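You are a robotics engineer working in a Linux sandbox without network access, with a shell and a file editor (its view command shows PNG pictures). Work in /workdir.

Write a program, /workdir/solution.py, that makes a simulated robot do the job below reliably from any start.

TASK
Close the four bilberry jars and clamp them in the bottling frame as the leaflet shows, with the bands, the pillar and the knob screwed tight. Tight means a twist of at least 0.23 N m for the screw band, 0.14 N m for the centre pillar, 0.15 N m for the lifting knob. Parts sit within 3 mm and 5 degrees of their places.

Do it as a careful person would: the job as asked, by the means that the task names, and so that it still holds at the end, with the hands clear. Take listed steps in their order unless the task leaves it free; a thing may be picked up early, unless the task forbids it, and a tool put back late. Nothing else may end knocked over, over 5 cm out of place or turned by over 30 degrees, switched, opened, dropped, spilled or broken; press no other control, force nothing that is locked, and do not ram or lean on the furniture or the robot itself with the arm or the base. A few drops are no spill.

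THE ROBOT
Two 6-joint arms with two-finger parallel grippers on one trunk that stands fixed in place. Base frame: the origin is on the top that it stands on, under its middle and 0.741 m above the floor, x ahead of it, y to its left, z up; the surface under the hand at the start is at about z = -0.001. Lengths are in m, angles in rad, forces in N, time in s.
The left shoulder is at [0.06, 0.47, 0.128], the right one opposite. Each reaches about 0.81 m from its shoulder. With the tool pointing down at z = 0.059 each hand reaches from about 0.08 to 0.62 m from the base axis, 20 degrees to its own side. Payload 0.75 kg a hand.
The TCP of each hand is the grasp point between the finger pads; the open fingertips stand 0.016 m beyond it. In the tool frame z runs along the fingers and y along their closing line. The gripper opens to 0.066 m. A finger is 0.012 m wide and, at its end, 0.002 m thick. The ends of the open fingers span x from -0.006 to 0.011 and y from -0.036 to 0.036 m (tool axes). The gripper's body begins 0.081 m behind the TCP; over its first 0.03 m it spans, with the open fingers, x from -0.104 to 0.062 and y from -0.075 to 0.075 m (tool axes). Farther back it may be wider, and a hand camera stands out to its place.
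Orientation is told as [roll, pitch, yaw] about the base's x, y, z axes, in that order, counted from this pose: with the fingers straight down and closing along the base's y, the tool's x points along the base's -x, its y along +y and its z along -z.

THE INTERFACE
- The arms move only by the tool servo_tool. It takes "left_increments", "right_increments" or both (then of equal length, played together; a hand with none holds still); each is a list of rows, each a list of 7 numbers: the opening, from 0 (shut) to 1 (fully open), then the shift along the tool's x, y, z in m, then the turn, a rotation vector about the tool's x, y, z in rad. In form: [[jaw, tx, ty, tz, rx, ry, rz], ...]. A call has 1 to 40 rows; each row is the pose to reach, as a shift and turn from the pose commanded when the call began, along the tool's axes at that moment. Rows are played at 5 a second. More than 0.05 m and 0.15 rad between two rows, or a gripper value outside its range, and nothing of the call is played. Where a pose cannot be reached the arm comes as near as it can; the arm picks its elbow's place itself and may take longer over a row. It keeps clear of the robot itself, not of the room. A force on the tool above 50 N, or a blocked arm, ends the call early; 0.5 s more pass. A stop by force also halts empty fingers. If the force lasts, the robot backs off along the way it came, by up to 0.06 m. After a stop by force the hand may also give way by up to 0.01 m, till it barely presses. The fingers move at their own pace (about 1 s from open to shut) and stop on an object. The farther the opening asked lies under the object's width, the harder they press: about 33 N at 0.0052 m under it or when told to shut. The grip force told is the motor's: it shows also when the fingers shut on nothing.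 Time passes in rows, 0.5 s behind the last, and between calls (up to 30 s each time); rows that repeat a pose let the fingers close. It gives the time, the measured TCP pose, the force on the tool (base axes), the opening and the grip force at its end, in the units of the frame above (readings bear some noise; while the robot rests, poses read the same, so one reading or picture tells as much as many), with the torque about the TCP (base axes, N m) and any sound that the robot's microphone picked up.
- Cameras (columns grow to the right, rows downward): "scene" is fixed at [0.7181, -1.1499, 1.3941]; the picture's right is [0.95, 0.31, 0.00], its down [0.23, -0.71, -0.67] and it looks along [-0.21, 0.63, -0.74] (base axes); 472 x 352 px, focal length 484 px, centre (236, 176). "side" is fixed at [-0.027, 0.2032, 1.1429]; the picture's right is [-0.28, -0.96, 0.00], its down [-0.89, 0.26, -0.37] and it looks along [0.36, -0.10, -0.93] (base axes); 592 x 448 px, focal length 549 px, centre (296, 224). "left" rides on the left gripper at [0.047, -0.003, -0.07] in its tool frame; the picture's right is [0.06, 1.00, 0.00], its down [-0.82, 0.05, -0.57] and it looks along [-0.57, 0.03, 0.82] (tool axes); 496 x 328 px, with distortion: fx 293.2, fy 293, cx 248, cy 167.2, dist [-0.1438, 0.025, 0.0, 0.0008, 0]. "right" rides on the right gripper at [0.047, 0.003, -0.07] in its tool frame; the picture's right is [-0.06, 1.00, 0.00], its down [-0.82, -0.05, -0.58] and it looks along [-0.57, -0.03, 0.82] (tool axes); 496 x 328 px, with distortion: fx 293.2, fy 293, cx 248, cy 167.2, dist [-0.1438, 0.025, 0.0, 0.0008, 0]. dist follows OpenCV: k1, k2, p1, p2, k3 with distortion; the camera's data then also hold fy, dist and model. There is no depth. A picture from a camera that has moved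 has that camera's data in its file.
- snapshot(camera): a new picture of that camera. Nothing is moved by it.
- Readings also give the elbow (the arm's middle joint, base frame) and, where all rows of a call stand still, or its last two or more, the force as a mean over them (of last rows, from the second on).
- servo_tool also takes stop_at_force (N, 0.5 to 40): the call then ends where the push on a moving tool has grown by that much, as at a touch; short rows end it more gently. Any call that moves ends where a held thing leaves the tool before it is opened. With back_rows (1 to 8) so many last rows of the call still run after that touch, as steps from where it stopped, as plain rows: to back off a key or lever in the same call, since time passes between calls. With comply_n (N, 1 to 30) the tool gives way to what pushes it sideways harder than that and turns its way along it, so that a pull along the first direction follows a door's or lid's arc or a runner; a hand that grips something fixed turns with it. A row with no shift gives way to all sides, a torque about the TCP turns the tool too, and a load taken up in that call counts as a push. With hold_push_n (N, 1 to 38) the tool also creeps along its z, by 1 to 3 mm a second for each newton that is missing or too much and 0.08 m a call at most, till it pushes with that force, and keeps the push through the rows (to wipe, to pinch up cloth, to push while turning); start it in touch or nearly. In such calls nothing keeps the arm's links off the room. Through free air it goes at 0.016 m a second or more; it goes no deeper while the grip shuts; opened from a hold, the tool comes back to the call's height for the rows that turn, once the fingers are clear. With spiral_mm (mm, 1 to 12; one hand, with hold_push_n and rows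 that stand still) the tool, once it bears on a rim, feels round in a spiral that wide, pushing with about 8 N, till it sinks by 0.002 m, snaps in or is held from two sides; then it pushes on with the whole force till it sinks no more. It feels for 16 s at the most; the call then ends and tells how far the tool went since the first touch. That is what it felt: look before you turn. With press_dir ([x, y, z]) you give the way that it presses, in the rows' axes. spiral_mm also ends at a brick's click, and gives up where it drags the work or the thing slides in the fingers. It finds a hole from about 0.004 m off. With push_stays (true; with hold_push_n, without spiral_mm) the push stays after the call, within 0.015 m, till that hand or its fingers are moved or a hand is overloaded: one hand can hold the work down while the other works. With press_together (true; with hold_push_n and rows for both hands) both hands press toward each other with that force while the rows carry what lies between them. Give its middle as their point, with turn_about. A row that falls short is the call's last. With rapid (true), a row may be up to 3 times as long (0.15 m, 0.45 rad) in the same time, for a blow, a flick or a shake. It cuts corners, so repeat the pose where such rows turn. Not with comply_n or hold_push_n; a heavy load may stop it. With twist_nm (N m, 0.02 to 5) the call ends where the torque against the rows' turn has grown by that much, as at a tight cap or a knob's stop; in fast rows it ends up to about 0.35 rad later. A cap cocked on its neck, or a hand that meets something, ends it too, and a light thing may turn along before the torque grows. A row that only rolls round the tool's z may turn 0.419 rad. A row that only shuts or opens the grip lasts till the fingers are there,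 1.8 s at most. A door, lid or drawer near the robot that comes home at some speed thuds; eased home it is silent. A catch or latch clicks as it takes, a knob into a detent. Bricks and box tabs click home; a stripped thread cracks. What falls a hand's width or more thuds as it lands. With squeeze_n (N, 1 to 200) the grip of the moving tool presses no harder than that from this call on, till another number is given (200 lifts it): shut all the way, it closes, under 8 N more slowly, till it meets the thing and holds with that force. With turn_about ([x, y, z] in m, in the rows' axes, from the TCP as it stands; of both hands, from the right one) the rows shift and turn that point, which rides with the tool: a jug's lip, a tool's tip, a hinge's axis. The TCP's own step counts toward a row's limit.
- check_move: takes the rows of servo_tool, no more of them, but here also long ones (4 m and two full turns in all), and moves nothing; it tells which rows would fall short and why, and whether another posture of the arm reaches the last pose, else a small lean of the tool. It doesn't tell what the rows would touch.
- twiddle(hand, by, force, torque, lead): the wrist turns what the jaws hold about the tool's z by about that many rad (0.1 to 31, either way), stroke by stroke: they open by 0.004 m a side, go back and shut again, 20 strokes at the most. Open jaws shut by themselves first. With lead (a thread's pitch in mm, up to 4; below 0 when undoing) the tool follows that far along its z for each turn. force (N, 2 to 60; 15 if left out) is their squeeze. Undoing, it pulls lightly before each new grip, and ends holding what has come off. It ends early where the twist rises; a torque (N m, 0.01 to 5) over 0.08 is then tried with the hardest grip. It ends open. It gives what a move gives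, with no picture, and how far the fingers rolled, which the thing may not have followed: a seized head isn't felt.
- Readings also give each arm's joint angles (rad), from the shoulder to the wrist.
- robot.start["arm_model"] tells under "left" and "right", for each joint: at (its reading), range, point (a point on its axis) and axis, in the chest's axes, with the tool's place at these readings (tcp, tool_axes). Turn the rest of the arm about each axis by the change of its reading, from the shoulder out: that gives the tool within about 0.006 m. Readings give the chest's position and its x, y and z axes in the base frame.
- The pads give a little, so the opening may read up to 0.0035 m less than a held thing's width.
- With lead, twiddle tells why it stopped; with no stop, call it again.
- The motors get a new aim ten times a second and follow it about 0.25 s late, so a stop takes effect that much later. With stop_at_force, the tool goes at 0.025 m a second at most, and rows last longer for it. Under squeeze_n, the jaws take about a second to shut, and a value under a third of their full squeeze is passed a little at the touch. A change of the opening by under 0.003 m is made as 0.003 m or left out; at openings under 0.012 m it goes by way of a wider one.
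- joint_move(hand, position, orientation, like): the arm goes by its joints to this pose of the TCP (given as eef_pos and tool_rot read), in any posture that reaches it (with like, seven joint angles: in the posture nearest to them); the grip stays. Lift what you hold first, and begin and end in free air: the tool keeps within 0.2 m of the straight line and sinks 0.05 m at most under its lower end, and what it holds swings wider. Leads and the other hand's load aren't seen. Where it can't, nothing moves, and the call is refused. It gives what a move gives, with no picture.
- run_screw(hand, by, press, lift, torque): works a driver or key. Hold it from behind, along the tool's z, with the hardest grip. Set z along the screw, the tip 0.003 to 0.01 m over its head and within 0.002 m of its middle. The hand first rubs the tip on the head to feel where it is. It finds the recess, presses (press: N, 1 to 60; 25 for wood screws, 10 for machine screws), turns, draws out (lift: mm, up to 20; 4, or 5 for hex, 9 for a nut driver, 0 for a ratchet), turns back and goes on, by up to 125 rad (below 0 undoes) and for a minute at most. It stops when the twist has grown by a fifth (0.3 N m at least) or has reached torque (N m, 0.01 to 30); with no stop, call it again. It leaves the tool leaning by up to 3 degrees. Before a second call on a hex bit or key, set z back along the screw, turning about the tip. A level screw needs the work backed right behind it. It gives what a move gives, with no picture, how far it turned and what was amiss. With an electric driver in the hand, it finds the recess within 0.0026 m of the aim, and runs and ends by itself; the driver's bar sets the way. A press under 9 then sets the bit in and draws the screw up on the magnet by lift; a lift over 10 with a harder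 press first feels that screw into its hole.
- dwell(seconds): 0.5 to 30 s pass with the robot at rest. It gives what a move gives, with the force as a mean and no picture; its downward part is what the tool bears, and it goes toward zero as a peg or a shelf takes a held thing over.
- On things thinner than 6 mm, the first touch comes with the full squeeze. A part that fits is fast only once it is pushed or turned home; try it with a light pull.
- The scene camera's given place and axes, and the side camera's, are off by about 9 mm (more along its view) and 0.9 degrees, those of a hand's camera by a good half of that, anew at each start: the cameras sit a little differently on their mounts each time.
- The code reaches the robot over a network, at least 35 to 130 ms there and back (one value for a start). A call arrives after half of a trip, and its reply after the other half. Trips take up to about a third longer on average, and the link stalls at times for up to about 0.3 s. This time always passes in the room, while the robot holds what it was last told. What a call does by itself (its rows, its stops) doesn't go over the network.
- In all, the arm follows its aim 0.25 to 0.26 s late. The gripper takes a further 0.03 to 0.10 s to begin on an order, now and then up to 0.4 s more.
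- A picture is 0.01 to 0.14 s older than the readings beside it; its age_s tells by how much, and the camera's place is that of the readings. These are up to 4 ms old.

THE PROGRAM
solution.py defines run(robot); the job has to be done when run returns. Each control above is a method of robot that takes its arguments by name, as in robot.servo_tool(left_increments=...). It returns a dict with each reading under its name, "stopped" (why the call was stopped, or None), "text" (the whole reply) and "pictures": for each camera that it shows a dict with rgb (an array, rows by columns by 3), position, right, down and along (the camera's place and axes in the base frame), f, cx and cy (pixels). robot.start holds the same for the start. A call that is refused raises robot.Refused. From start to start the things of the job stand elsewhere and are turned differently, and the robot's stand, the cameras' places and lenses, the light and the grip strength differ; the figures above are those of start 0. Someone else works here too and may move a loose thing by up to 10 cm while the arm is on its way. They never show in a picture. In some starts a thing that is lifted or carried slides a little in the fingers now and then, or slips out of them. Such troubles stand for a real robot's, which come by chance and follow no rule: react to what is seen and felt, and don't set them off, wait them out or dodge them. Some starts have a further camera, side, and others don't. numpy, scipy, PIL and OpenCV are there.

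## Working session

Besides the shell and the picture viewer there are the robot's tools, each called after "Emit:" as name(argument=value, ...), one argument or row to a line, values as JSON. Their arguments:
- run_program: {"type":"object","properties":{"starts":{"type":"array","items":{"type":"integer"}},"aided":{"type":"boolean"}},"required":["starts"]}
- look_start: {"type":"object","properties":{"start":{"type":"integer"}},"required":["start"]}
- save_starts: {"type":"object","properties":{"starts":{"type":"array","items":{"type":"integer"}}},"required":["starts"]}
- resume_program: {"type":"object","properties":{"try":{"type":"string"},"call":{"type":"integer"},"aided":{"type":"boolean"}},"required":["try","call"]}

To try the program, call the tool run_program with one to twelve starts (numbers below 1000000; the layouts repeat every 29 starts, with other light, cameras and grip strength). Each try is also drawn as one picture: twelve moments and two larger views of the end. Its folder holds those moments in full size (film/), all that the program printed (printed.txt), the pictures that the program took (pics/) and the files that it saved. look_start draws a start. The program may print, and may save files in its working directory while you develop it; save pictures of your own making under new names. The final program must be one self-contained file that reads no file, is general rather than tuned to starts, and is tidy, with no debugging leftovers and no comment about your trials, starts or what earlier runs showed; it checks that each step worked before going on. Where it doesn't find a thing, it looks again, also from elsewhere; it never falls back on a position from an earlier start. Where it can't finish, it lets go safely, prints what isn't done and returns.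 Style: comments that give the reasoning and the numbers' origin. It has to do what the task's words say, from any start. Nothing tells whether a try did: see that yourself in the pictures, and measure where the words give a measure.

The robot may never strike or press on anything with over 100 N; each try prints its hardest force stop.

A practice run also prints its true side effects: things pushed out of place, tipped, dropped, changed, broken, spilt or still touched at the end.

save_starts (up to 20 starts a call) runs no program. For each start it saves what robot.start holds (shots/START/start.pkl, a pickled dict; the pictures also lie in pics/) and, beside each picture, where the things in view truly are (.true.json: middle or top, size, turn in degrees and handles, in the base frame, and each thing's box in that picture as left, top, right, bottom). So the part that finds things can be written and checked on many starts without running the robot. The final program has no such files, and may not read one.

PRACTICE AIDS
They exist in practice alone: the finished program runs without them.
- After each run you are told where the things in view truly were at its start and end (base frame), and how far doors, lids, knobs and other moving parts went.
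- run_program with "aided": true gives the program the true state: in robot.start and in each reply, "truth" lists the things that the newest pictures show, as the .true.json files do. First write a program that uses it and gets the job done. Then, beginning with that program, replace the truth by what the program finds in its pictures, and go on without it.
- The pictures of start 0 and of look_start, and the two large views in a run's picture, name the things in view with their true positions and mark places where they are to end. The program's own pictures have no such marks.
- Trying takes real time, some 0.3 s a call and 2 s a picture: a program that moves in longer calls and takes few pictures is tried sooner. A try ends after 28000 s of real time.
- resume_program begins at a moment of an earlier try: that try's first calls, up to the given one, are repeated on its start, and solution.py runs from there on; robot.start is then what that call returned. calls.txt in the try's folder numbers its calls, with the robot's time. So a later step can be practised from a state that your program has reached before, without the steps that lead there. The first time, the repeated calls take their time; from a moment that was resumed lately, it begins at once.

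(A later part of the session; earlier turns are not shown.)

```bash
cd /workdir && cat src/i_job.py
```

```text
# ----------------------------------------------------------------------------------------
# Handling one part
# ----------------------------------------------------------------------------------------


def approach(arm, tcp, axes):
    """Level to above a pose, then down to it."""
    over = arm.within_reach(np.array([*tcp[:2], arm.tcp[2]]), axes), axes
    if arm.go(between((arm.tcp, arm.axes), over, 0.025, 0.13) + between(over, (tcp, axes), 0.012, 0.13)):
        arm.fix_command()
        arm.line(tcp, axes, 0.012)


def tilted_back(arm, point, axes, drop):
    """The axes that turn into the given ones while the shoulder lowers a point by `drop`."""
    motion = arm.motion_at(point)[:, 1]
    return rotation(motion[3:] * drop / motion[2]) @ axes


def level_axes(arm, axes, seat, rise):
    """The planned axes, corrected for how the part sits in the fingers, as far as reach allows."""
    for share in (1, 0.5, 0):
        level = rotation(share * (arm.grip is not CRADLE) * np.cross(axes @ arm.held.axes[:, 2], UP)) @ axes
        if seat.shape is JAR:
            level = about_z(wrap(yaw_of(seat.axes) - yaw_of(level @ arm.held.axes), np.pi / 2)) @ level
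        if arm.reaches(seat.top + rise * UP - level @ arm.held.top, level):
            break
    return level


def set_down(arm, axes, seat, fit):
    """Centres the held part over its seat and lowers it till it rests. Tells how much too high."""
    foot, aim = arm.held.foot, seat.foot
    axes, hook = level_axes(arm, axes, seat, fit.entry + 0.01), np.zeros(3)
    if fit is FITS[RING]:
        # The ring's free side goes first, low and a little too far, and is drawn back against the neck.
        axes, hook = rotation(0.05 * ahead_of(axes)) @ axes, -0.0015 * axes[:, 1] * [1, 1, 0]
    rest = max(fit.thread, fit.ledge + ((foot - FINGER[1:3]) @ axes[2]).max())
    entry = max(fit.entry, rest)
    inside = max(entry - 0.006, rest)

    def height():
        log('  pose', (arm.tool.at(foot) - aim) @ about_z(yaw_of(axes)) * 1e3, 'tilt', ((arm.axes @ arm.held.axes)[:2, 2] * 1e3).round(), 'F', arm.force.round(), 'w', arm.width)
        return arm.tool.at(foot)[2] - aim[2]

    start = tilted_back(arm, foot, axes, 0.01)
    approach(arm, aim + hook + (entry + 0.014) * UP - start @ foot, start)
    arm.creep(foot, aim + hook + (entry + 0.009) * UP, start)
    arm.centre(foot, aim + hook + entry * UP, 0.0005 if fit.entry else 0.005)
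    beyond = 0.005 if inside == rest else 0.001
    arm.lower(foot, aim[2] + inside, beyond)
    for radius in (0.004, 0.006, 0.008):
        if height() < max(entry - 0.0025, inside + 0.002) or not fit.entry:
            break
        log('  STIR', radius)
        arm.stir(foot, aim, radius, 16, True)
        arm.lower(foot, aim[2] + inside, beyond)
    if inside > rest and height() < entry - 0.0025:
        if inside > rest + 0.004:
            arm.creep(foot, np.array([*arm.tool.at(foot)[:2], aim[2] + rest + 0.003]), axes, 0.01)
        arm.lower(foot, aim[2] + rest, 0.005)
    if hook.any():
        shake = np.outer([0, 1, -1, 0.5, 0], MM * ahead_of(axes))
        arm.sway(foot, np.linspace(0, aim - 0.8 * hook - arm.tool.at(foot), 5) + shake, True)
    return height() - rest


def let_go(arm):
    """Opens the fingers a little, draws them up clear and backs off to where the camera sees the part."""
    grip, arm.held = arm.grip, None
    arm.poise()
    arm.set_fingers(OPEN if grip is CRADLE else min(arm.width + (0.012 if grip.y else 0.008), OPEN))
    clear = arm.tcp + (grip.touch + grip.beyond + 0.012) * UP
    arm.line(arm.within_reach(clear, arm.axes), arm.axes, 0.012)
    arm.grip, arm.opening = None, OPEN
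    back = clear + 0.015 * UP - 0.025 * ahead_of(arm.axes) + grip.y * arm.axes[:, 1]
    arm.line(arm.within_reach(back, arm.axes), arm.axes)


def tighten(arm, torque):
    """Turns on in small steps with the hardest grip, well past a torque or till the pads slip.
    Tells whether the torque was passed; the wrist's own friction adds up to 0.06 N m to the reading."""
    arm.set_fingers(0, 200)
    goal, end, most = 1.4 * torque + 0.06, arm.angles[5] + 0.25, 0.0
    for _ in range(25):
        # The wrist gives by about a tenth of a rad for each N m.
        stopped = arm.roll(np.clip(0.1 * (goal + 0.02 - arm.twist), 0.008, 0.03), 0.01)
        most = max(most, arm.twist)
        log('    tight R %.3f tq %.2f' % (arm.angles[5], arm.twist), arm.force.round(), arm.width)
        if stopped or most > goal or arm.angles[5] > end:
            break
    return most > 1.1 * torque + 0.06


def grip_anew(arm, axes, top, first_roll):
    """Opens, rolls the wrist back and shuts again on a part that stands on its thread."""
    grip, point = arm.grip, np.array([0, 0, TIP - arm.grip.beyond])
    # The grip has drawn the hand onto the part's axis, so that is where it stays.
    middle = np.array([*arm.tool.at(point)[:2], top - grip.touch])
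    for _ in range(3):
        arm.poise()
        arm.set_fingers(min(grip.width + 0.012, OPEN))
        if not arm.command_known:
            arm.fix_command()
        if norm((middle - arm.tool.at(point)) * [1, 1, 0.6]) > 0.0025 or norm(arm.axes[:, 2] - axes[:, 2]) > 0.03:
            arm.creep(point, middle, rotation(np.cross(arm.axes[:, 2], axes[:, 2])) @ arm.axes, 0.01)
            arm.centre(point, middle, MM)
        # Sixths of a turn bring the pads back on the pillar's flats.
        arm.roll(-np.pi / 3 * max((arm.angles[5] - first_roll) // (np.pi / 3), 0), 0.4)
        arm.lower(point, middle[2])
        arm.set_fingers(0, grip.squeeze)
        if abs(arm.width - grip.width) < 0.004:
            return True
        log('  REGRIP', arm.width)
        middle[2] -= 0.002
    return False


def screw(arm, axes, seat, rolls):
    """Screws down the part that the hand has set on its thread, stroke by stroke between two
    rolls of the wrist. It has to come tight at the thread's end, neither before nor never."""
    fit, held, turned = FITS[seat.shape], arm.held, 0.0
    whole = 2 * np.pi * fit.thread / fit.pitch
    arm.held = None  # whatever happens now, it must not be carried off
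    for _ in range(80):
        begin = arm.angles[5]
        arm.poise(sinking=True)
        stopped = arm.roll(max(rolls[1] - begin, 0), 0.1, fit.pitch, twist_nm=0.12)
        if stopped and turned + arm.angles[5] - begin < 0.6 * whole:
            # It binds early, as when cocked; turned back a little, it finds its thread.
            log('  BINDS')
            arm.roll(max(rolls[0] - arm.angles[5], -0.8), 0.1, fit.pitch)
        elif stopped and tighten(arm, fit.torque):
            log('  SCREWED', seat.shape.name, turned + arm.angles[5] - begin, arm.twist, (arm.tcp[2] - TIP + arm.grip.beyond + arm.grip.touch - seat.top[2]) * 1e3)
            return
        turned += arm.angles[5] - begin
        log('  stroke %.2f R %.2f' % (turned, arm.angles[5]), (arm.tool.at([0, 0, TIP - arm.grip.beyond]) + arm.grip.touch * UP - seat.top) * 1e3, (arm.axes[:2, 2] * 1e3).round(), arm.force.round(), arm.width, state(seat))
        if turned > 2 * whole + 4 * np.pi:
            arm.held = held
            raise Trouble(f"the {seat.shape.name} does not take its thread")
        if not grip_anew(arm, axes, seat.top[2] + fit.thread * max(1 - turned / whole, 0), rolls[0]):
            break
    raise Stuck(f"the {seat.shape.name} could not be screwed home")


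# ----------------------------------------------------------------------------------------
# The job
# ----------------------------------------------------------------------------------------

# Poses as Arm.polar_pose takes them. The first looks sweep the table; the last five go round
# the frame with the wrist turned ever farther, which tells the joints' offsets apart.
PARKED = (0.0, 0.2, 0.3, -0.1)
SWEEP = [(inward, 0.2, 0.3, -0.15) for inward in (-0.7, -0.2, 0.3, 0.8, 1.3, 1.85)]
ROUND = [(1.15, 0.38, 0.26, 0, 1.0), (1.0, 0.42, 0.26, 0, 0.2), (0.9, 0.42, 0.26, 0.1, -0.6),
         (0.9, 0.42, 0.26, 0, -1.4), (1.0, 0.42, 0.24, -0.1, -2.3)]


class Job:
    def __init__(self, robot):
        self.robot = robot
        self.arms = [Arm(robot, "left"), Arm(robot, "right")]
        self.scene = Scene(self.arms)
        self.tints = {}  # the table's, in each arm's camera
        self.busy = self.arms[1]  # the arm that is not parked
        self.frame_lost = False

    def look(self, arm):
        return View(arm, self.robot.snapshot(camera=arm.name)["pictures"][arm.name])

    def check_hold(self, arm):
        """Fingers that have lost a part either meet or do not press."""
        if arm.held and arm.grip is not CRADLE and (arm.width < 0.0015 or arm.pinch < 3):
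            part, arm.held = arm.tool.outside(arm.held), None
            raise self.scene.lose(part, "slipped out of the fingers")

    def travel(self, arm, tcp, axes):
        """A long way. Only one arm is ever over the work; the other is parked first."""
        if self.busy not in (arm, None):
            self.park()
        self.busy = arm
        for _ in range(4):
            if not arm.command_known and arm.tcp[2] > 0.05:
                arm.fix_command()
            mapped = self.scene.room is not None
            stopped = arm.go(route(self.scene, arm, tcp, axes) if mapped else arm.arc((arm.tcp, arm.axes), (tcp, axes)))
            self.check_hold(arm)
            if not stopped:
                return
            if norm(arm.tcp - arm.within_reach(tcp, axes)) < 0.015:
                arm.fix_command()
                return
            # A soft ring counts as having left the tool whenever it yields.
            if "left the tool" not in stopped:
                break
        raise Trouble(f"the {arm.name} arm did not get through: {stopped}")

    def park(self):
        if self.busy:
            self.travel(self.busy, *self.busy.polar_pose(*PARKED))
        self.busy = None

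    def tour(self, arm, poses):
        """Views from these poses, with their colours sorted out."""
        views = []
        for pose in poses:
            self.travel(arm, *pose)
            views.append(self.look(arm))
        for view in views:
            view.colours = Colours(view, self.tints.get(arm) or self.tints.setdefault(arm, table_tint(views)))
        return views

    def sweep(self, arm):
        return self.tour(arm, [arm.polar_pose(*pose) for pose in SWEEP + ROUND])

    def look_round(self, place):
        """Views of a place and of some 15 cm round it, from three sides."""
        arm = min(self.arms, key=lambda arm: norm(place - arm.links.shoulder))
        poses = []
        for turn in (-0.9, 0, 0.9):
            axes = tool_axes(arm.bearing_to(place) + turn)
            tcp = np.array([*place[:2], self.scene.table + CRUISE]) - np.outer([0.12, 0.08, 0.16, 0.03, 0.2], ahead_of(axes))
            tcp = arm.within_reach(tcp, axes, 0.5)
            poses += [(spot, axes) for spot in tcp[arm.reaches(tcp, axes) & (crowding(self.scene, tcp, axes) < 1)][:1]]
        return self.tour(arm, poses)

    def survey(self):
        views = []
        for arm in self.arms:
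            own = self.sweep(arm)
            if not self.scene.calibrate(own):
                raise Stuck("the bottling frame was not found")
            views += own
        self.scene.adjust(views)
        self.scene.take_stock(views)
        self.follow_hints(PILLAR)  # it is needed late, but unseen it could be knocked over

    def search(self, shape):
        """Looks for missing parts: closely at the likely places, then over the whole table anew."""
        scene = self.scene
        for anew in (False, True):
            if anew and scene.missing(shape):
                scene.find(shape, [view for arm in self.arms for view in self.sweep(arm)])
            self.follow_hints(shape)

    def follow_hints(self, shape):
        for place in self.scene.hints[shape][:4]:
            if self.scene.missing(shape):
                log('SEARCH', shape.name, False, place * 1e3)
                self.scene.find(shape, self.look_round(place))
        self.scene.hints[shape] = []

    def find_frame(self):
        """Looks for the frame from three sides, in case that it has been moved."""
        found = [self.scene.follow_frame(view) or self.scene.follow_frame(view, shift=0.04)
                 for view in self.look_round(self.scene.frame.top)]
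        self.frame_lost = not any(found)

    def locate(self, arm, part, spread):
        seen = sight_loose(self.look(arm), part, spread, 0.05, self.scene.tall([part]))
        show('take', seen)
        if not self.is_there(seen):
            raise self.scene.lose(part, "is not where it was")
        tipped = norm(seen.thing.axes[:, 2] - part.axes[:, 2]) > 0.15
        part.become(seen.thing)
        if tipped:
            raise Trouble(f"the {part.shape.name} needs another grip")

    def is_there(self, seen):
        """Whether a sighting shows its part: by most of its edges, or by some and its colour."""
        if 0.3 < seen.support < 0.55:
            seen.view.colours = Colours(seen.view, self.tints[seen.view.arm])
            log('   colour', coloured_share(seen.view, seen.thing))
            return coloured_share(seen.view, seen.thing) > 0.4
        return seen.support >= 0.55

    def take(self, part, leg):
        scene, arm, grip, axes = self.scene, leg.arm, leg.grip, leg.take
        log('=====', part.shape.name, arm.name, 'lean', tilt_of(axes), 'cost', leg.cost, part.top * 1e3, leg.target.top * 1e3)
        # The first look is along the camera's line of sight to the fingertips, from above the jars.
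        tcp, sight = grip_place(part, grip._replace(y=0), axes), axes @ (PADS - arm.mount()[0])
        self.travel(arm, tcp + sight * max(scene.table + 0.135 - tcp[2], 0.05) / sight[2], axes)
        self.locate(arm, part, 0.005)
        arm.grip, arm.opening = grip, grip.gape
        approach(arm, grip_place(part, grip, axes) + (grip.touch + grip.beyond + 0.012) * UP, axes)
        self.locate(arm, part, 0.002)
        aim = grip_place(part, grip, axes) + axes @ PADS
        arm.creep(PADS, aim + 0.007 * UP, tilted_back(arm, PADS, axes, 0.007))
        arm.centre(PADS, aim, 0.0008)
        arm.lower(PADS, aim[2], 0.005 * (part.shape is RING))
        arm.poise()
        arm.set_fingers(grip.width if grip is CRADLE else 0, grip.squeeze)
        log('  shut', (arm.tool.at(PADS) - aim) @ axes * 1e3, arm.force.round(), arm.width, arm.pinch)
        if abs(arm.width - grip.width) > 0.003 or (grip is CRADLE and arm.pinch > 5):
            raise Trouble(f"the fingers did not close properly on the {part.shape.name}")
        top = aim + axes @ [grip.x - PADS[0], 0, -grip.beyond] + grip.touch * UP
        arm.held = arm.tool.inside(Thing(part.shape, top, about_z(yaw_of(part.axes))))
        arm.held.top[1] = grip.y
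        scene.loose.remove(part)
        scene.hints[part.shape].append(part.top)
        # The first rows are short, so that a ring slides gently off its peg.
        arm.go([(arm.within_reach(arm.tcp + rise * MM * UP, axes), arm.axes) for rise in (1, 3, 6, 9, 12, 18, 26, 36, 50)])
        self.check_hold(arm)
        if abs(arm.width - grip.width) > 0.004:
            arm.lower(PADS, aim[2])
            arm.held = None
            raise scene.lose(part, "slid in the fingers")

    def sight_held(self, view):
        """Measures how the part sits in the fingers; it may have slid or swung about their closing line."""
        arm, part = view.arm, view.arm.tool.outside(view.arm.held)
        flat = part.shape in (RING, DISC)
        swing = 0.01 if part.shape is KNOB else 0.04  # its few, soft edges cannot tell a lean
        spread = np.array([0.002, 0.0005, 0.003, 0.08, 0.12, 0] if flat else [0.002, 0.0005, 0.002, 0.005, swing, 0.005])
        slide = np.eye(6)[2] * arm.grip.touch / 4
        seen = Sighting(view, part, spread, axes=view.tool)
        slid = Sighting(view, part.moved(-slide), 3 * spread + slide / 2, axes=view.tool)
        seen = slid if slid.support > seen.support + 0.08 else seen
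        show('held', seen)
        if not self.is_there(seen):
            raise Trouble(f"the {part.shape.name} does not show in the fingers")
        arm.held = arm.tool.inside(seen.thing)
        return seen.thing

    def sight_stack(self, view, stack, others=()):
        """Measures the frame and the uppermost part of a stack anew."""
        missed = self.scene.follow_frame(view, others) is False and not self.scene.follow_frame(view, others, 0.008)
        if len(stack) > 1:
            guess = self.scene.seat(stack, stack[-1].shape)
            guess.shape = MOUTH if guess.shape is JAR else guess.shape
            seen = Sighting(view, guess, standing(MM), others)
            show('target', seen)
            if seen.support > 0.5 and seen.seen > 0.5:
                stack[-1].become(seen.thing)
                return
        if missed:
            self.frame_lost = True
            raise Trouble("the bottling frame is not where it was")

    def lay(self, leg):
        """Lays the held part on the table and returns it."""
        arm, spot = leg.arm, leg.target
        self.travel(arm, grip_place(spot, leg.grip, leg.put) + 0.04 * UP, leg.put)
        set_down(arm, leg.put, spot, Fit())
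        spot.axes = about_z(yaw_of(arm.axes @ arm.held.axes))
        self.scene.loose.append(spot)
        if arm.grip is CRADLE:
            self.shed_ring(arm, spot)
        let_go(arm)
        return spot

    def shed_ring(self, arm, ring):
        """A cradled ring may stay wedged on one finger, 1 cm up; a light squeeze springs it free."""
        arm.poise()
        for squeeze in (0.04, 0.037, 0.034, 0.03):
            arm.set_fingers(OPEN)
            seen = Sighting(self.look(arm), ring, [0.005, 0.005, 0.005, 0.02, 0.02, 0])
            show('shed', seen)
            if seen.support > 0.5 and seen.thing.top[2] < ring.top[2] + 0.005:
                ring.top[:2] = seen.thing.top[:2]
                return
            log('  WEDGED')
            arm.set_fingers(squeeze)

    def put(self, leg, stack):
        """Sets the held part on its stack, screws it tight if it has a thread, and checks it."""
        scene, arm, shape = self.scene, leg.arm, leg.target.shape
        self.travel(arm, lookout(scene, leg.target, leg.grip, leg.put), leg.put)
        view = self.look(arm)
        part = self.sight_held(view)
        if shape is not PLATE:
            self.sight_stack(view, stack, [part] * (shape is not RING))
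        seat, fit = scene.seat(stack, shape), FITS[shape]
        excess = set_down(arm, leg.put, seat, fit)
        self.check_hold(arm)
        if excess > 0.005:
            raise Trouble(f"the {shape.name} does not go in")
        if fit.thread:
            screw(arm, leg.put, seat, stroke_range(scene, arm, stack, tilt_of(leg.put)))
        if shape is PILLAR:
            seat.axes = about_z(yaw_of(arm.axes) + np.pi / 2)
        let_go(arm)
        log('  ex %.1f' % (excess * 1e3))
        # A part that came tight at its thread's end is home; the others are looked at.
        stack.append(seat if fit.thread else self.inspect(arm, stack, shape))
        log('  PUT', shape.name, state(seat))

    def inspect(self, arm, stack, shape):
        """Returns the part on its seat if it shows there, home and level; in doubt it looks twice."""
        for second in (False, True):
            if second:
                arm.line(arm.within_reach(arm.tcp + 0.02 * UP - 0.04 * ahead_of(arm.axes), arm.axes), arm.axes)
            view = self.look(arm)
            self.scene.follow_frame(view, [self.scene.seat(stack, shape)])
            seat = self.scene.seat(stack, shape)
            seen = Sighting(view, seat, [0.0015, 0.0015, 0.002, 0.04, 0.04, 0.02], self.scene.tall(stack))
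            show('set', seen)
            log('  RESULT', shape.name, (seen.thing.top - seat.top) * 1e3, 'tilt %.1f' % np.degrees(tilt_of(seen.thing.axes)), 'sup %.2f' % seen.support, state(seat))
            off = seen.thing.top - seat.top
            if self.is_there(seen) and not seen.thing.askew and norm(off[:2]) < 0.0035 and off[2] < 0.003:
                return seat
        if not self.is_there(seen):
            raise self.scene.lose(seat, "is not on its seat")
        self.scene.loose.append(seen.thing)
        raise Trouble(f"the {shape.name} sits askew")

    def fit(self, part, stack):
        scene, seat = self.scene, self.scene.seat(stack, part.shape)
        if leg := detour(scene, self.arms, part, seat):
            self.take(part, leg)
            part = self.lay(leg)
        leg = best_leg(scene, self.arms, part, GRIPS[part.shape], seat)
        if leg.cost == np.inf:
            raise Trouble(f"the {part.shape.name} or its place is out of reach")
        if part.shape is PLATE:  # in the hand it hides the frame, so that is measured now
            self.travel(leg.arm, lookout(scene, seat, leg.grip, leg.put), leg.put)
            self.sight_stack(self.look(leg.arm), stack)
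        self.take(part, leg)
        self.put(leg, stack)

    def free_hand(self):
        """Lays on the table what a hand still carries, or else just opens it and draws it back."""
        arm = self.busy
        try:
            if arm and arm.held:
                self.scene.lose(self.lay(way_to_table(self.scene, arm)), "was laid down")
        except Trouble:
            if arm.held:
                raise
        if arm and arm.grip:
            let_go(arm)

    def assemble(self, shape):
        """Fits all parts of one kind. After a trouble it starts over from what it then sees."""
        scene, troubles = self.scene, 0
        while scene.waiting(shape):
            try:
                if self.frame_lost:
                    self.find_frame()
                if scene.hints[shape] or not scene.lying(shape):
                    self.search(shape)
                if not scene.lying(shape):
                    raise Stuck(f"a {shape.name} was not found")
                self.fit(*next_pair(scene, self.arms, shape))
            except Trouble as trouble:
                log('TROUBLE', trouble)
                troubles += 1
                if troubles > 10:
                    raise
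                self.free_hand()
            save(self)
```

```bash
cd /workdir && cat src/c_shapes.py src/d_view.py src/e_calib.py
```

```text
# ----------------------------------------------------------------------------------------
# The parts' shapes
# ----------------------------------------------------------------------------------------

MM = 0.001
NEAR, FAR, WHOLE = 1, -1, 0  # the half of a rim that shows as an edge, seen from the camera


def circle(radius, count=40):
    """Points of an outline (mm) and their outward normals."""
    normals = about_z(np.arange(count) * 2 * np.pi / count)[:, :2, 0]
    return radius * normals, normals


def flats(half, length, count, sides=4, middle=(0, 0)):
    """The same for the straight stretches of a regular polygon."""
    turns = about_z(np.arange(sides) * 2 * np.pi / sides)[:, None, :2]
    points = half * turns[..., 0] + np.linspace(-0.5, 0.5, count)[:, None] * length * turns[..., 1]
    return points.reshape(-1, 2) + middle, np.repeat(turns[:, 0, :, 0], count, 0)


def rounded_square(half, corner):
    points, normals = circle(corner)
    return points + (half - corner) * np.sign(normals.round(6)), normals


class Shape:
    """A kind of part, told in mm from the middle of its top face.

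    `rims` are (outline, depth under the top, visible half); `walls` are (outline, from depth,
    to depth) and give the two upright edges of the silhouette. As an obstacle it is a prism
    of this `width` and `height` with rounded corners; its upper end lies `above` the top.
    """

    def __init__(self, name, width, height, rims=(), walls=(), sides=0, corner=None, above=0):
        self.name, self.rims, self.walls, self.sides = name, rims, walls, sides
        self.width, self.height, self.above = width * MM, height * MM, above * MM
        self.corner = corner * MM if corner else self.width / 2

    def edges(self, eye):
        """Points on the edges that show from `eye`, and the edges' directions there."""
        points, tangents = [], []
        for (outline, normals), depth, half in self.rims:
            facing = (unit(eye[:2] / MM - outline) * normals).sum(1)
            shown = (facing * half > 0.1) | (half == WHOLE)
            points.append(np.column_stack([outline, np.full(len(outline), -depth)])[shown])
            tangents.append(np.cross(UP, np.pad(normals, [(0, 0), (0, 1)]))[shown])
        for (outline, _), upper, lower in self.walls:
            if norm(eye[:2] / MM) > 1.3 * norm(outline).max():
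                aside = wrap(bearing(eye[:2] / MM - outline) - bearing(eye))
                for corner in outline[[aside.argmin(), aside.argmax()]]:
                    depths = np.arange(upper + 2, lower - 1, 4)
                    points.append(np.column_stack([np.tile(corner, (len(depths), 1)), -depths]))
                    tangents.append(np.tile(UP, (len(depths), 1)))
        return np.vstack(points) * MM, np.vstack(tangents)


# The sizes are read off close pictures of the parts.
POCKETS = [(x, y) for x in (-56, 56) for y in (-56, 56)]
FRAME = Shape("bottling frame", 200, 32, sides=4, corner=2,
              rims=[(flats(100, 190, 32), 0, WHOLE), (flats(100, 170, 8), 28, NEAR)]
              + [(flats(26.6, 46, 8, middle=pocket), 0.3, WHOLE) for pocket in POCKETS])
JAR = Shape("jar", 52, 81, sides=4, corner=11.5,
            rims=[(circle(16.8), 0.5, WHOLE), (circle(22.3), 4, FAR), (circle(16.6), 11.7, FAR),
                  (circle(24.3), 16.4, NEAR), (flats(26, 26, 8), 79, NEAR), (flats(22.8, 30, 8), 76.3, NEAR),
                  (flats(25.8, 28, 6), 26, FAR)],
            walls=[(rounded_square(26, 11.5), 28, 76), (rounded_square(22.7, 6.5), 28, 76)])
MOUTH = Shape("jar", 52, 81, rims=JAR.rims[:4])
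RING = Shape("sealing ring", 47, 4,
             rims=[(circle(23.25), 0, FAR), (circle(23.15), 3.4, NEAR), (circle(19.35), 0.2, WHOLE)])
DISC = Shape("glass disc", 46, 12, rims=[(circle(22.8), 0.4, FAR), (circle(22.65), 5.3, NEAR)])
BAND = Shape("screw band", 53, 20, rims=[(circle(25.4), 0.2, FAR), (circle(17.55), 0, WHOLE)],
             walls=[(circle(25.75), 0, 20)])
PILLAR = Shape("centre pillar", 22, 62, sides=6, above=33,
               rims=[(flats(11.1, 8, 4, 6), 0, WHOLE), (flats(11.1, 8, 4, 6), 62, NEAR), (circle(3.3, 12), -33, FAR)],
               walls=[(flats(11.1, 12.8, 2, 6), 0, 62), (circle(3.5), -30, -2)])
PLATE = Shape("keeper plate", 176, 22, above=-18,
              rims=[(circle(13.8), 0.3, WHOLE), (circle(4.1, 16), 0, WHOLE), (circle(87.7, 80), 19, WHOLE)])
KNOB = Shape("lifting knob", 38, 25,
             rims=[(circle(18.8), 0.7, FAR), (circle(18.5), 15.4, NEAR), (circle(17.8), 0, NEAR)],
             walls=[(circle(19), 1, 16)])
SPOT = Shape("seat", 1, 1)  # the middle of a pocket or of the frame, level with the frame's top
RACK = Shape("ring rack", 96, 12)  # the stretch of the rack's board round one peg


class Thing:
    """A part with its pose: the middle of its top face, and its axes."""

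    def __init__(self, shape, top, axes=np.eye(3)):
        self.shape, self.top, self.axes = shape, np.array(top, float), axes

    def moved(self, twist):
        return Thing(self.shape, self.top + twist[:3], rotation(twist[3:]) @ self.axes)

    def at(self, points):
        return self.top + np.asarray(points) @ self.axes.T

    @property
    def foot(self):
        return self.at([0, 0, -self.shape.height])

    @property
    def askew(self):
        """Whether it leans by more than a fit errs (3 degrees)."""
        return tilt_of(self.axes) > 0.052

    def inside(self, other):
        """Another thing as told from this one."""
        return Thing(other.shape, (other.top - self.top) @ self.axes, self.axes.T @ other.axes)

    def outside(self, other):
        """The reverse of `inside`."""
        return Thing(other.shape, self.at(other.top), self.axes @ other.axes)

    def become(self, other):
        self.top, self.axes = other.top, other.axes

    def gap(self, points):
        """How far points lie beside it, seen from above."""
        straight = self.shape.width / 2 - self.shape.corner
        x, y = np.moveaxis(abs((points - self.top)[..., :2] @ self.axes[:2, :2]) - straight, -1, 0)
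        return np.hypot(np.maximum(x, 0), np.maximum(y, 0)) + np.minimum(np.maximum(x, y), 0) - self.shape.corner

    def hides(self, points, eye, margin=MM):
        """Whether the lines of sight to these points pass through it."""
        sight, offset = eye - points, (self.top - points)[..., :2]
        heights = self.top[2] + np.array([-self.shape.height, self.shape.above])
        first, last = (np.clip((z - points[..., 2]) / sight[..., 2], 0, 1) for z in heights)
        nearest = np.clip((offset * sight[..., :2]).sum(-1) / (norm(sight[..., :2]) ** 2 + 1e-9), first, last)
        return (last > first) & (self.gap(points + nearest[..., None] * sight) < margin)


# ----------------------------------------------------------------------------------------
# Measuring in a picture
# ----------------------------------------------------------------------------------------

# The corners of a finger's outline as its camera sees it: tool axes, y from the pad outward.
FINGER = np.array([[15, 15.4, -15], [9, 0.3, 16.8], [-1, -0.1, 15.9], [-18.1, 4.75, -30]]) * MM
EDGE_NOISE = 0.3  # pixels


def sample(image, pixels):
    """The image at fractional pixels, which come as an array of rows."""
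    return cv2.remap(image, np.ascontiguousarray(pixels, np.float32), None, cv2.INTER_LINEAR,
                     borderMode=cv2.BORDER_REPLICATE)


class Fingers:
    """The two fingers as a shape that can be looked for, to tell where the camera sits."""

    def __init__(self, width):
        self.outlines = np.array([(FINGER + [0, width / 2, 0]) * [1, side, 1] for side in (1, -1)])

    def edges(self, _eye):
        sides = np.diff(self.outlines, axis=1)[:, :, None]
        points = self.outlines[:, :-1, None] + np.linspace(0.12, 0.88, 12)[:, None] * sides
        return points.reshape(-1, 3), unit(np.broadcast_to(sides, points.shape).reshape(-1, 3))


class View:
    """A picture of a hand camera, with what its arm read at that moment."""

    def __init__(self, arm, picture):
        self.arm, self.angles, self.read_pose, self.width = arm, arm.angles, arm.read_pose, arm.width
        # The lens data count from a pixel's corner, arrays from its middle.
        self.lens = np.array([[picture["f"], 0, picture["cx"] - 0.5],
                              [0, picture.get("fy", picture["f"]), picture["cy"] - 0.5], [0, 0, 1]])
        self.distortion = np.array(picture.get("dist", np.zeros(5)), float)
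        self.image = cv2.GaussianBlur(np.asarray(picture["rgb"], np.float32), (0, 0), 0.7)
        slopes = [cv2.Sobel(self.image, cv2.CV_32F, *order, scale=1 / 8) for order in ((1, 0), (0, 1))]
        squares = (slopes[0] + 1j * slopes[1]) ** 2
        power = abs(squares).sum(2)
        # Twice the angle of each edge's normal, as a vector whose length is 1 on the crest of a
        # clear edge and falls to 0 beside it and in the grain, which the median power measures.
        doubled = squares.sum(2) / (cv2.dilate(power, np.ones((3, 3))) + 6 * np.median(power))
        self.grooves = np.dstack([doubled.real, doubled.imag]).astype(np.float32)
        self.wobble = np.zeros(6)  # what the calibration leaves of this one pose's error
        self.update()

    def update(self):
        tcp, tool = self.arm.true_pose(self.angles, self.read_pose)
        self.tcp, self.tool = tcp + self.wobble[:3], rotation(self.wobble[3:]) @ tool
        shift, turn = self.arm.mount()
        self.eye, self.axes = self.tcp + self.tool @ shift, self.tool @ turn

    def project(self, points):
        local = (points - self.eye) @ self.axes
        x, y = np.moveaxis(np.clip(local[..., :2] / np.maximum(local[..., 2:], 1e-3), -1.6, 1.6), -1, 0)
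        k1, k2, p1, p2, k3 = self.distortion
        r2 = x * x + y * y
        radial = 1 + r2 * (k1 + r2 * (k2 + r2 * k3)) + 2 * (p1 * y + p2 * x)
        return np.stack([x * radial + p2 * r2, y * radial + p1 * r2], -1) * np.diag(self.lens)[:2] + self.lens[:2, 2]

    def rays(self, pixels):
        """Lines of sight in the camera's axes."""
        flat = cv2.undistortPointsIter(pixels.reshape(-1, 1, 2), self.lens, self.distortion, None, None,
                                       (cv2.TERM_CRITERIA_COUNT, 20, 0))
        return unit(np.column_stack([flat[:, 0], np.ones(len(flat))]))

    def shows(self, points, others=()):
        """Whether points lie in the picture, and neither behind a finger nor behind `others`."""
        pixels = self.project(points)
        shown = ((pixels > 3) & (pixels < np.array(self.image.shape[1::-1]) - 4)).all(-1)
        local, eye = (points - self.tcp) @ self.tool, self.arm.mount()[0]
        sight = unit(local - eye)
        for side, outline in zip((1, -1), Fingers(self.width).outlines - eye):
            outward = side * unit(np.cross(outline[:-1], outline[1:]))
            shown &= (sight @ outward.T > 0.012).any(-1) | (side * local[..., 1] < self.width / 2 - MM)
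        for other in others:
            shown &= ~other.hides(points, self.eye)
        return shown

    def normals(self, points, tangents):
        """The pixels of edge points, and the edges' normals in the picture."""
        pixels = self.project(points)
        return pixels, unit(self.project(points + 1e-4 * tangents) - pixels)[..., ::-1] * [1, -1]

    def edges_near(self, pixels, normals, window):
        """For each point the best edge on its normal within `window` pixels, and its clearness."""
        steps = np.arange(-window - 1, window + 1.1, 0.5)
        line, along = pixels[:, None] + steps[:, None] * normals[:, None], normals[:, None, ::-1] * [1, -1]
        colours = np.mean([sample(self.image, line + k * along) for k in (-1.2, 0, 1.2)], 0)
        slope = norm(colours[:, 2:] - colours[:, :-2])
        before, here, after = slope[:, :-2], slope[:, 1:-1], slope[:, 2:]
        clear = np.maximum(agreement(sample(self.grooves, line[:, 2:-2]), normals[:, None]), 0)
        clear *= (here >= before) & (here > after)
        pick = np.arange(len(line)), (clear * here**0.3 * np.exp(-(steps[2:-2] / window) ** 2)).argmax(1)
        summit = 0.25 * (before - after)[pick] / np.minimum((before - 2 * here + after)[pick], -1e-6)
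        return pixels + (steps[2:-2][pick[1]] + np.clip(summit, -0.5, 0.5))[:, None] * normals, clear[pick]


def agreement(grooves, normals):
    """1 on a clear edge with this normal, -1 on one across it, 0 on a plain."""
    x, y = np.moveaxis(normals, -1, 0)
    return grooves[..., 0] * (x * x - y * y) + grooves[..., 1] * 2 * x * y


class Sighting:
    """A shape fitted to the edges of one picture.

    `spread` tells how far the guess may be off: shifts and turns, along `axes`. The result is
    `thing`; `seen` is the share of its edges in view, `support` the share of those found.
    """

    def __init__(self, view, guess, spread, others=(), axes=np.eye(3)):
        self.view, self.guess, self.others = view, guess, others
        self.freedom = np.kron(np.eye(2), axes) * spread
        self.thing, self.support = guess, 0.0
        self.trace(guess)
        if len(self.points) > 15:
            self.settle(self.search())

    def trace(self, thing):
        points, tangents = thing.shape.edges((self.view.eye - thing.top) @ thing.axes)
        shown = self.view.shows(thing.at(points), self.others)
        self.points, self.tangents, self.seen = points[shown], tangents[shown], shown.mean()

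    def search(self):
        """Breeds poses: the best of a random lot have offspring ever nearer to them."""
        view, guess, random = self.view, self.guess, np.random.default_rng(0)
        reach = norm(self.freedom[:3]).max() * view.lens[0, 0] / norm(guess.top - view.eye)
        lot = random.normal(size=(1200, 6))
        lot[0] = 0
        for step in (0.45, 0.25, 0.12, 0.06, 0.02, 0):
            grooves = cv2.GaussianBlur(view.grooves, (0, 0), np.clip(reach * step / 4, 0.5, 4))
            twists, every = lot @ self.freedom.T, 1 + len(self.points) // 90
            turns = np.swapaxes(rotation(twists[:, 3:]) @ guess.axes, 1, 2)
            pixels, normals = view.normals(guess.top + twists[:, None, :3] + self.points[::every] @ turns,
                                           self.tangents[::every] @ turns)
            match = agreement(sample(grooves, pixels), normals).mean(1)
            best = lot[np.argsort(-match * np.exp(-0.01 * (lot**2).sum(1)))[:20]]
            lot = np.vstack([best, np.repeat(best, 20, 0) + step * random.normal(size=(400, 6))])
            # Round edges outvote the faint ones that tell a jar's turn, so that is tried anew.
            lot[20::3, 5] = random.normal(size=134)
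        return best[0]

    def settle(self, state):
        """Least squares on the nearest edges, with ever less patience for strays."""
        for window in (4, 3, 2, 1.5, 1.5):
            self.thing = self.guess.moved(self.freedom @ state)
            self.trace(self.thing)
            if len(self.points) < 8:
                return
            pixels, normals = self.view.normals(self.thing.at(self.points), self.tangents @ self.thing.axes.T)
            found, self.clear = self.view.edges_near(pixels, normals, window)
            # Each edge is kept as the plane through it and the camera.
            self.planes = unit(np.cross(self.view.rays(found), self.view.rays(found + normals[:, ::-1] * [1, -1])))
            for _ in range(3):
                misses, slopes, weights = self.equations(self.thing, window / 4)
                slopes = slopes @ self.freedom
                state = state - np.linalg.solve((slopes.T * weights) @ slopes + np.eye(6),
                                                (slopes.T * weights) @ misses + state)
                self.thing = self.guess.moved(self.freedom @ state)
        self.support = np.mean((abs(misses) < 0.9) & (self.clear > 0.25))

    def equations(self, thing, patience):
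        """How far each edge is missed (pixels), how that changes as the thing moves, and weights."""
        offsets, planes = self.points @ thing.axes.T, self.planes @ self.view.axes.T
        sight = thing.top + offsets - self.view.eye
        planes = planes * (self.view.lens[0, 0] / norm(sight))[:, None]
        misses = (planes * sight).sum(1)
        # Neighbouring points err alike, so four of them count as one.
        weights = self.clear / (1 + (misses / patience) ** 2) / (4 * EDGE_NOISE**2)
        return misses, np.hstack([planes, np.cross(offsets, planes)]), weights


# ----------------------------------------------------------------------------------------
# Calibrating the arms
# ----------------------------------------------------------------------------------------


class Calibration:
    """Adjusts the arms' errors, the table's height and the places of things that were seen
    from several poses, until all sightings agree (a bundle adjustment)."""

    # How large each unknown is expected to be. The tool is told to be off by 2 to 6 degrees
    # in all, a hand camera by about 5 mm and half a degree, the table by up to 1 cm.
    ARM = np.array([0.02, 0.01, 0.01, 0.05, 0.035, 0.035] + [0.004] * 3 + [0.008] * 3 + [0.007] * 6)
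    WOBBLE = np.array([0.0003] * 3 + [0.001] * 3)
    TABLE = 0.01

    def __init__(self, arms):
        self.arms, self.table = arms, 0.0
        self.evidence = []  # pairs of a sighting and the thing that it shows; None for fingers

    def add_fingers(self, view):
        sighting = Sighting(view, Thing(Fingers(view.width), view.tcp, view.tool), self.ARM[12:])
        if sighting.support > 0.6:
            self.evidence.append((sighting, None))

    def solve(self, patiences=(30, 10, 3, 1, 1)):
        views = list(dict.fromkeys(sighting.view for sighting, _ in self.evidence))
        things = list(dict.fromkeys(thing for _, thing in self.evidence if thing))
        sizes = [[self.TABLE]] + [self.ARM] * len(self.arms) + [self.WOBBLE] * len(views)
        sizes += [[0.05, 0.05, 0, 0, 0, 0.1 * bool(thing.shape.sides)] for thing in things]
        scale = np.concatenate(sizes)
        slots = dict(zip([self, *self.arms, *views, *things],
                         np.split(np.arange(len(scale)), np.cumsum([len(size) for size in sizes]))))
        for patience in patiences:
            state = np.concatenate([[self.table], *(arm.errors for arm in self.arms),
                                    *(view.wobble for view in views), np.zeros(6 * len(things))]) / (scale + 1e-12)
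            stiffness = np.ones(len(scale))
            for view in views:  # a view that fits badly may stray, and so pulls little
                stiffness[slots[view]] = 1 / (1 + (state[slots[view]] ** 2).sum() / (30 * patience))
            matrix, pull = np.diag(stiffness), stiffness * state
            for sighting, thing in self.evidence:
                used, motions = self.motions(sighting.view, thing, slots)
                shown = thing or Thing(None, sighting.view.tcp, sighting.view.tool)
                misses, slopes, weights = sighting.equations(shown, patience)
                slopes = slopes @ motions * scale[used]
                matrix[np.ix_(used, used)] += (slopes.T * weights) @ slopes
                pull[used] += (slopes.T * weights) @ misses
            step = -np.linalg.solve(matrix, pull) * scale
            self.table += step[0]
            for arm in self.arms:
                arm.errors = arm.errors + step[slots[arm]]
            for view in views:
                view.wobble = view.wobble + step[slots[view]]
                view.update()
            for thing in things:
                moved = thing.moved(step[slots[thing]])
                thing.top, thing.axes = moved.top + step[0] * UP, moved.axes

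    def motions(self, view, thing, slots):
        """The unknowns that bear on a sighting, and how each moves the thing against the camera."""
        top = thing.top if thing else view.tcp
        mount = -carried(top - view.eye) @ np.kron(np.eye(2), view.tool)
        if not thing:
            return slots[view.arm][12:], mount
        tool, foot = -carried(top - view.tcp), -carried(top - view.arm.links.shoulder)
        joints = tool @ view.arm.links.jacobian(view.angles)
        return (np.concatenate([slots[self], slots[view.arm], slots[view], slots[thing]]),
                np.hstack([np.eye(6)[:, 2:3], joints, foot, mount, tool, np.eye(6)]))
```

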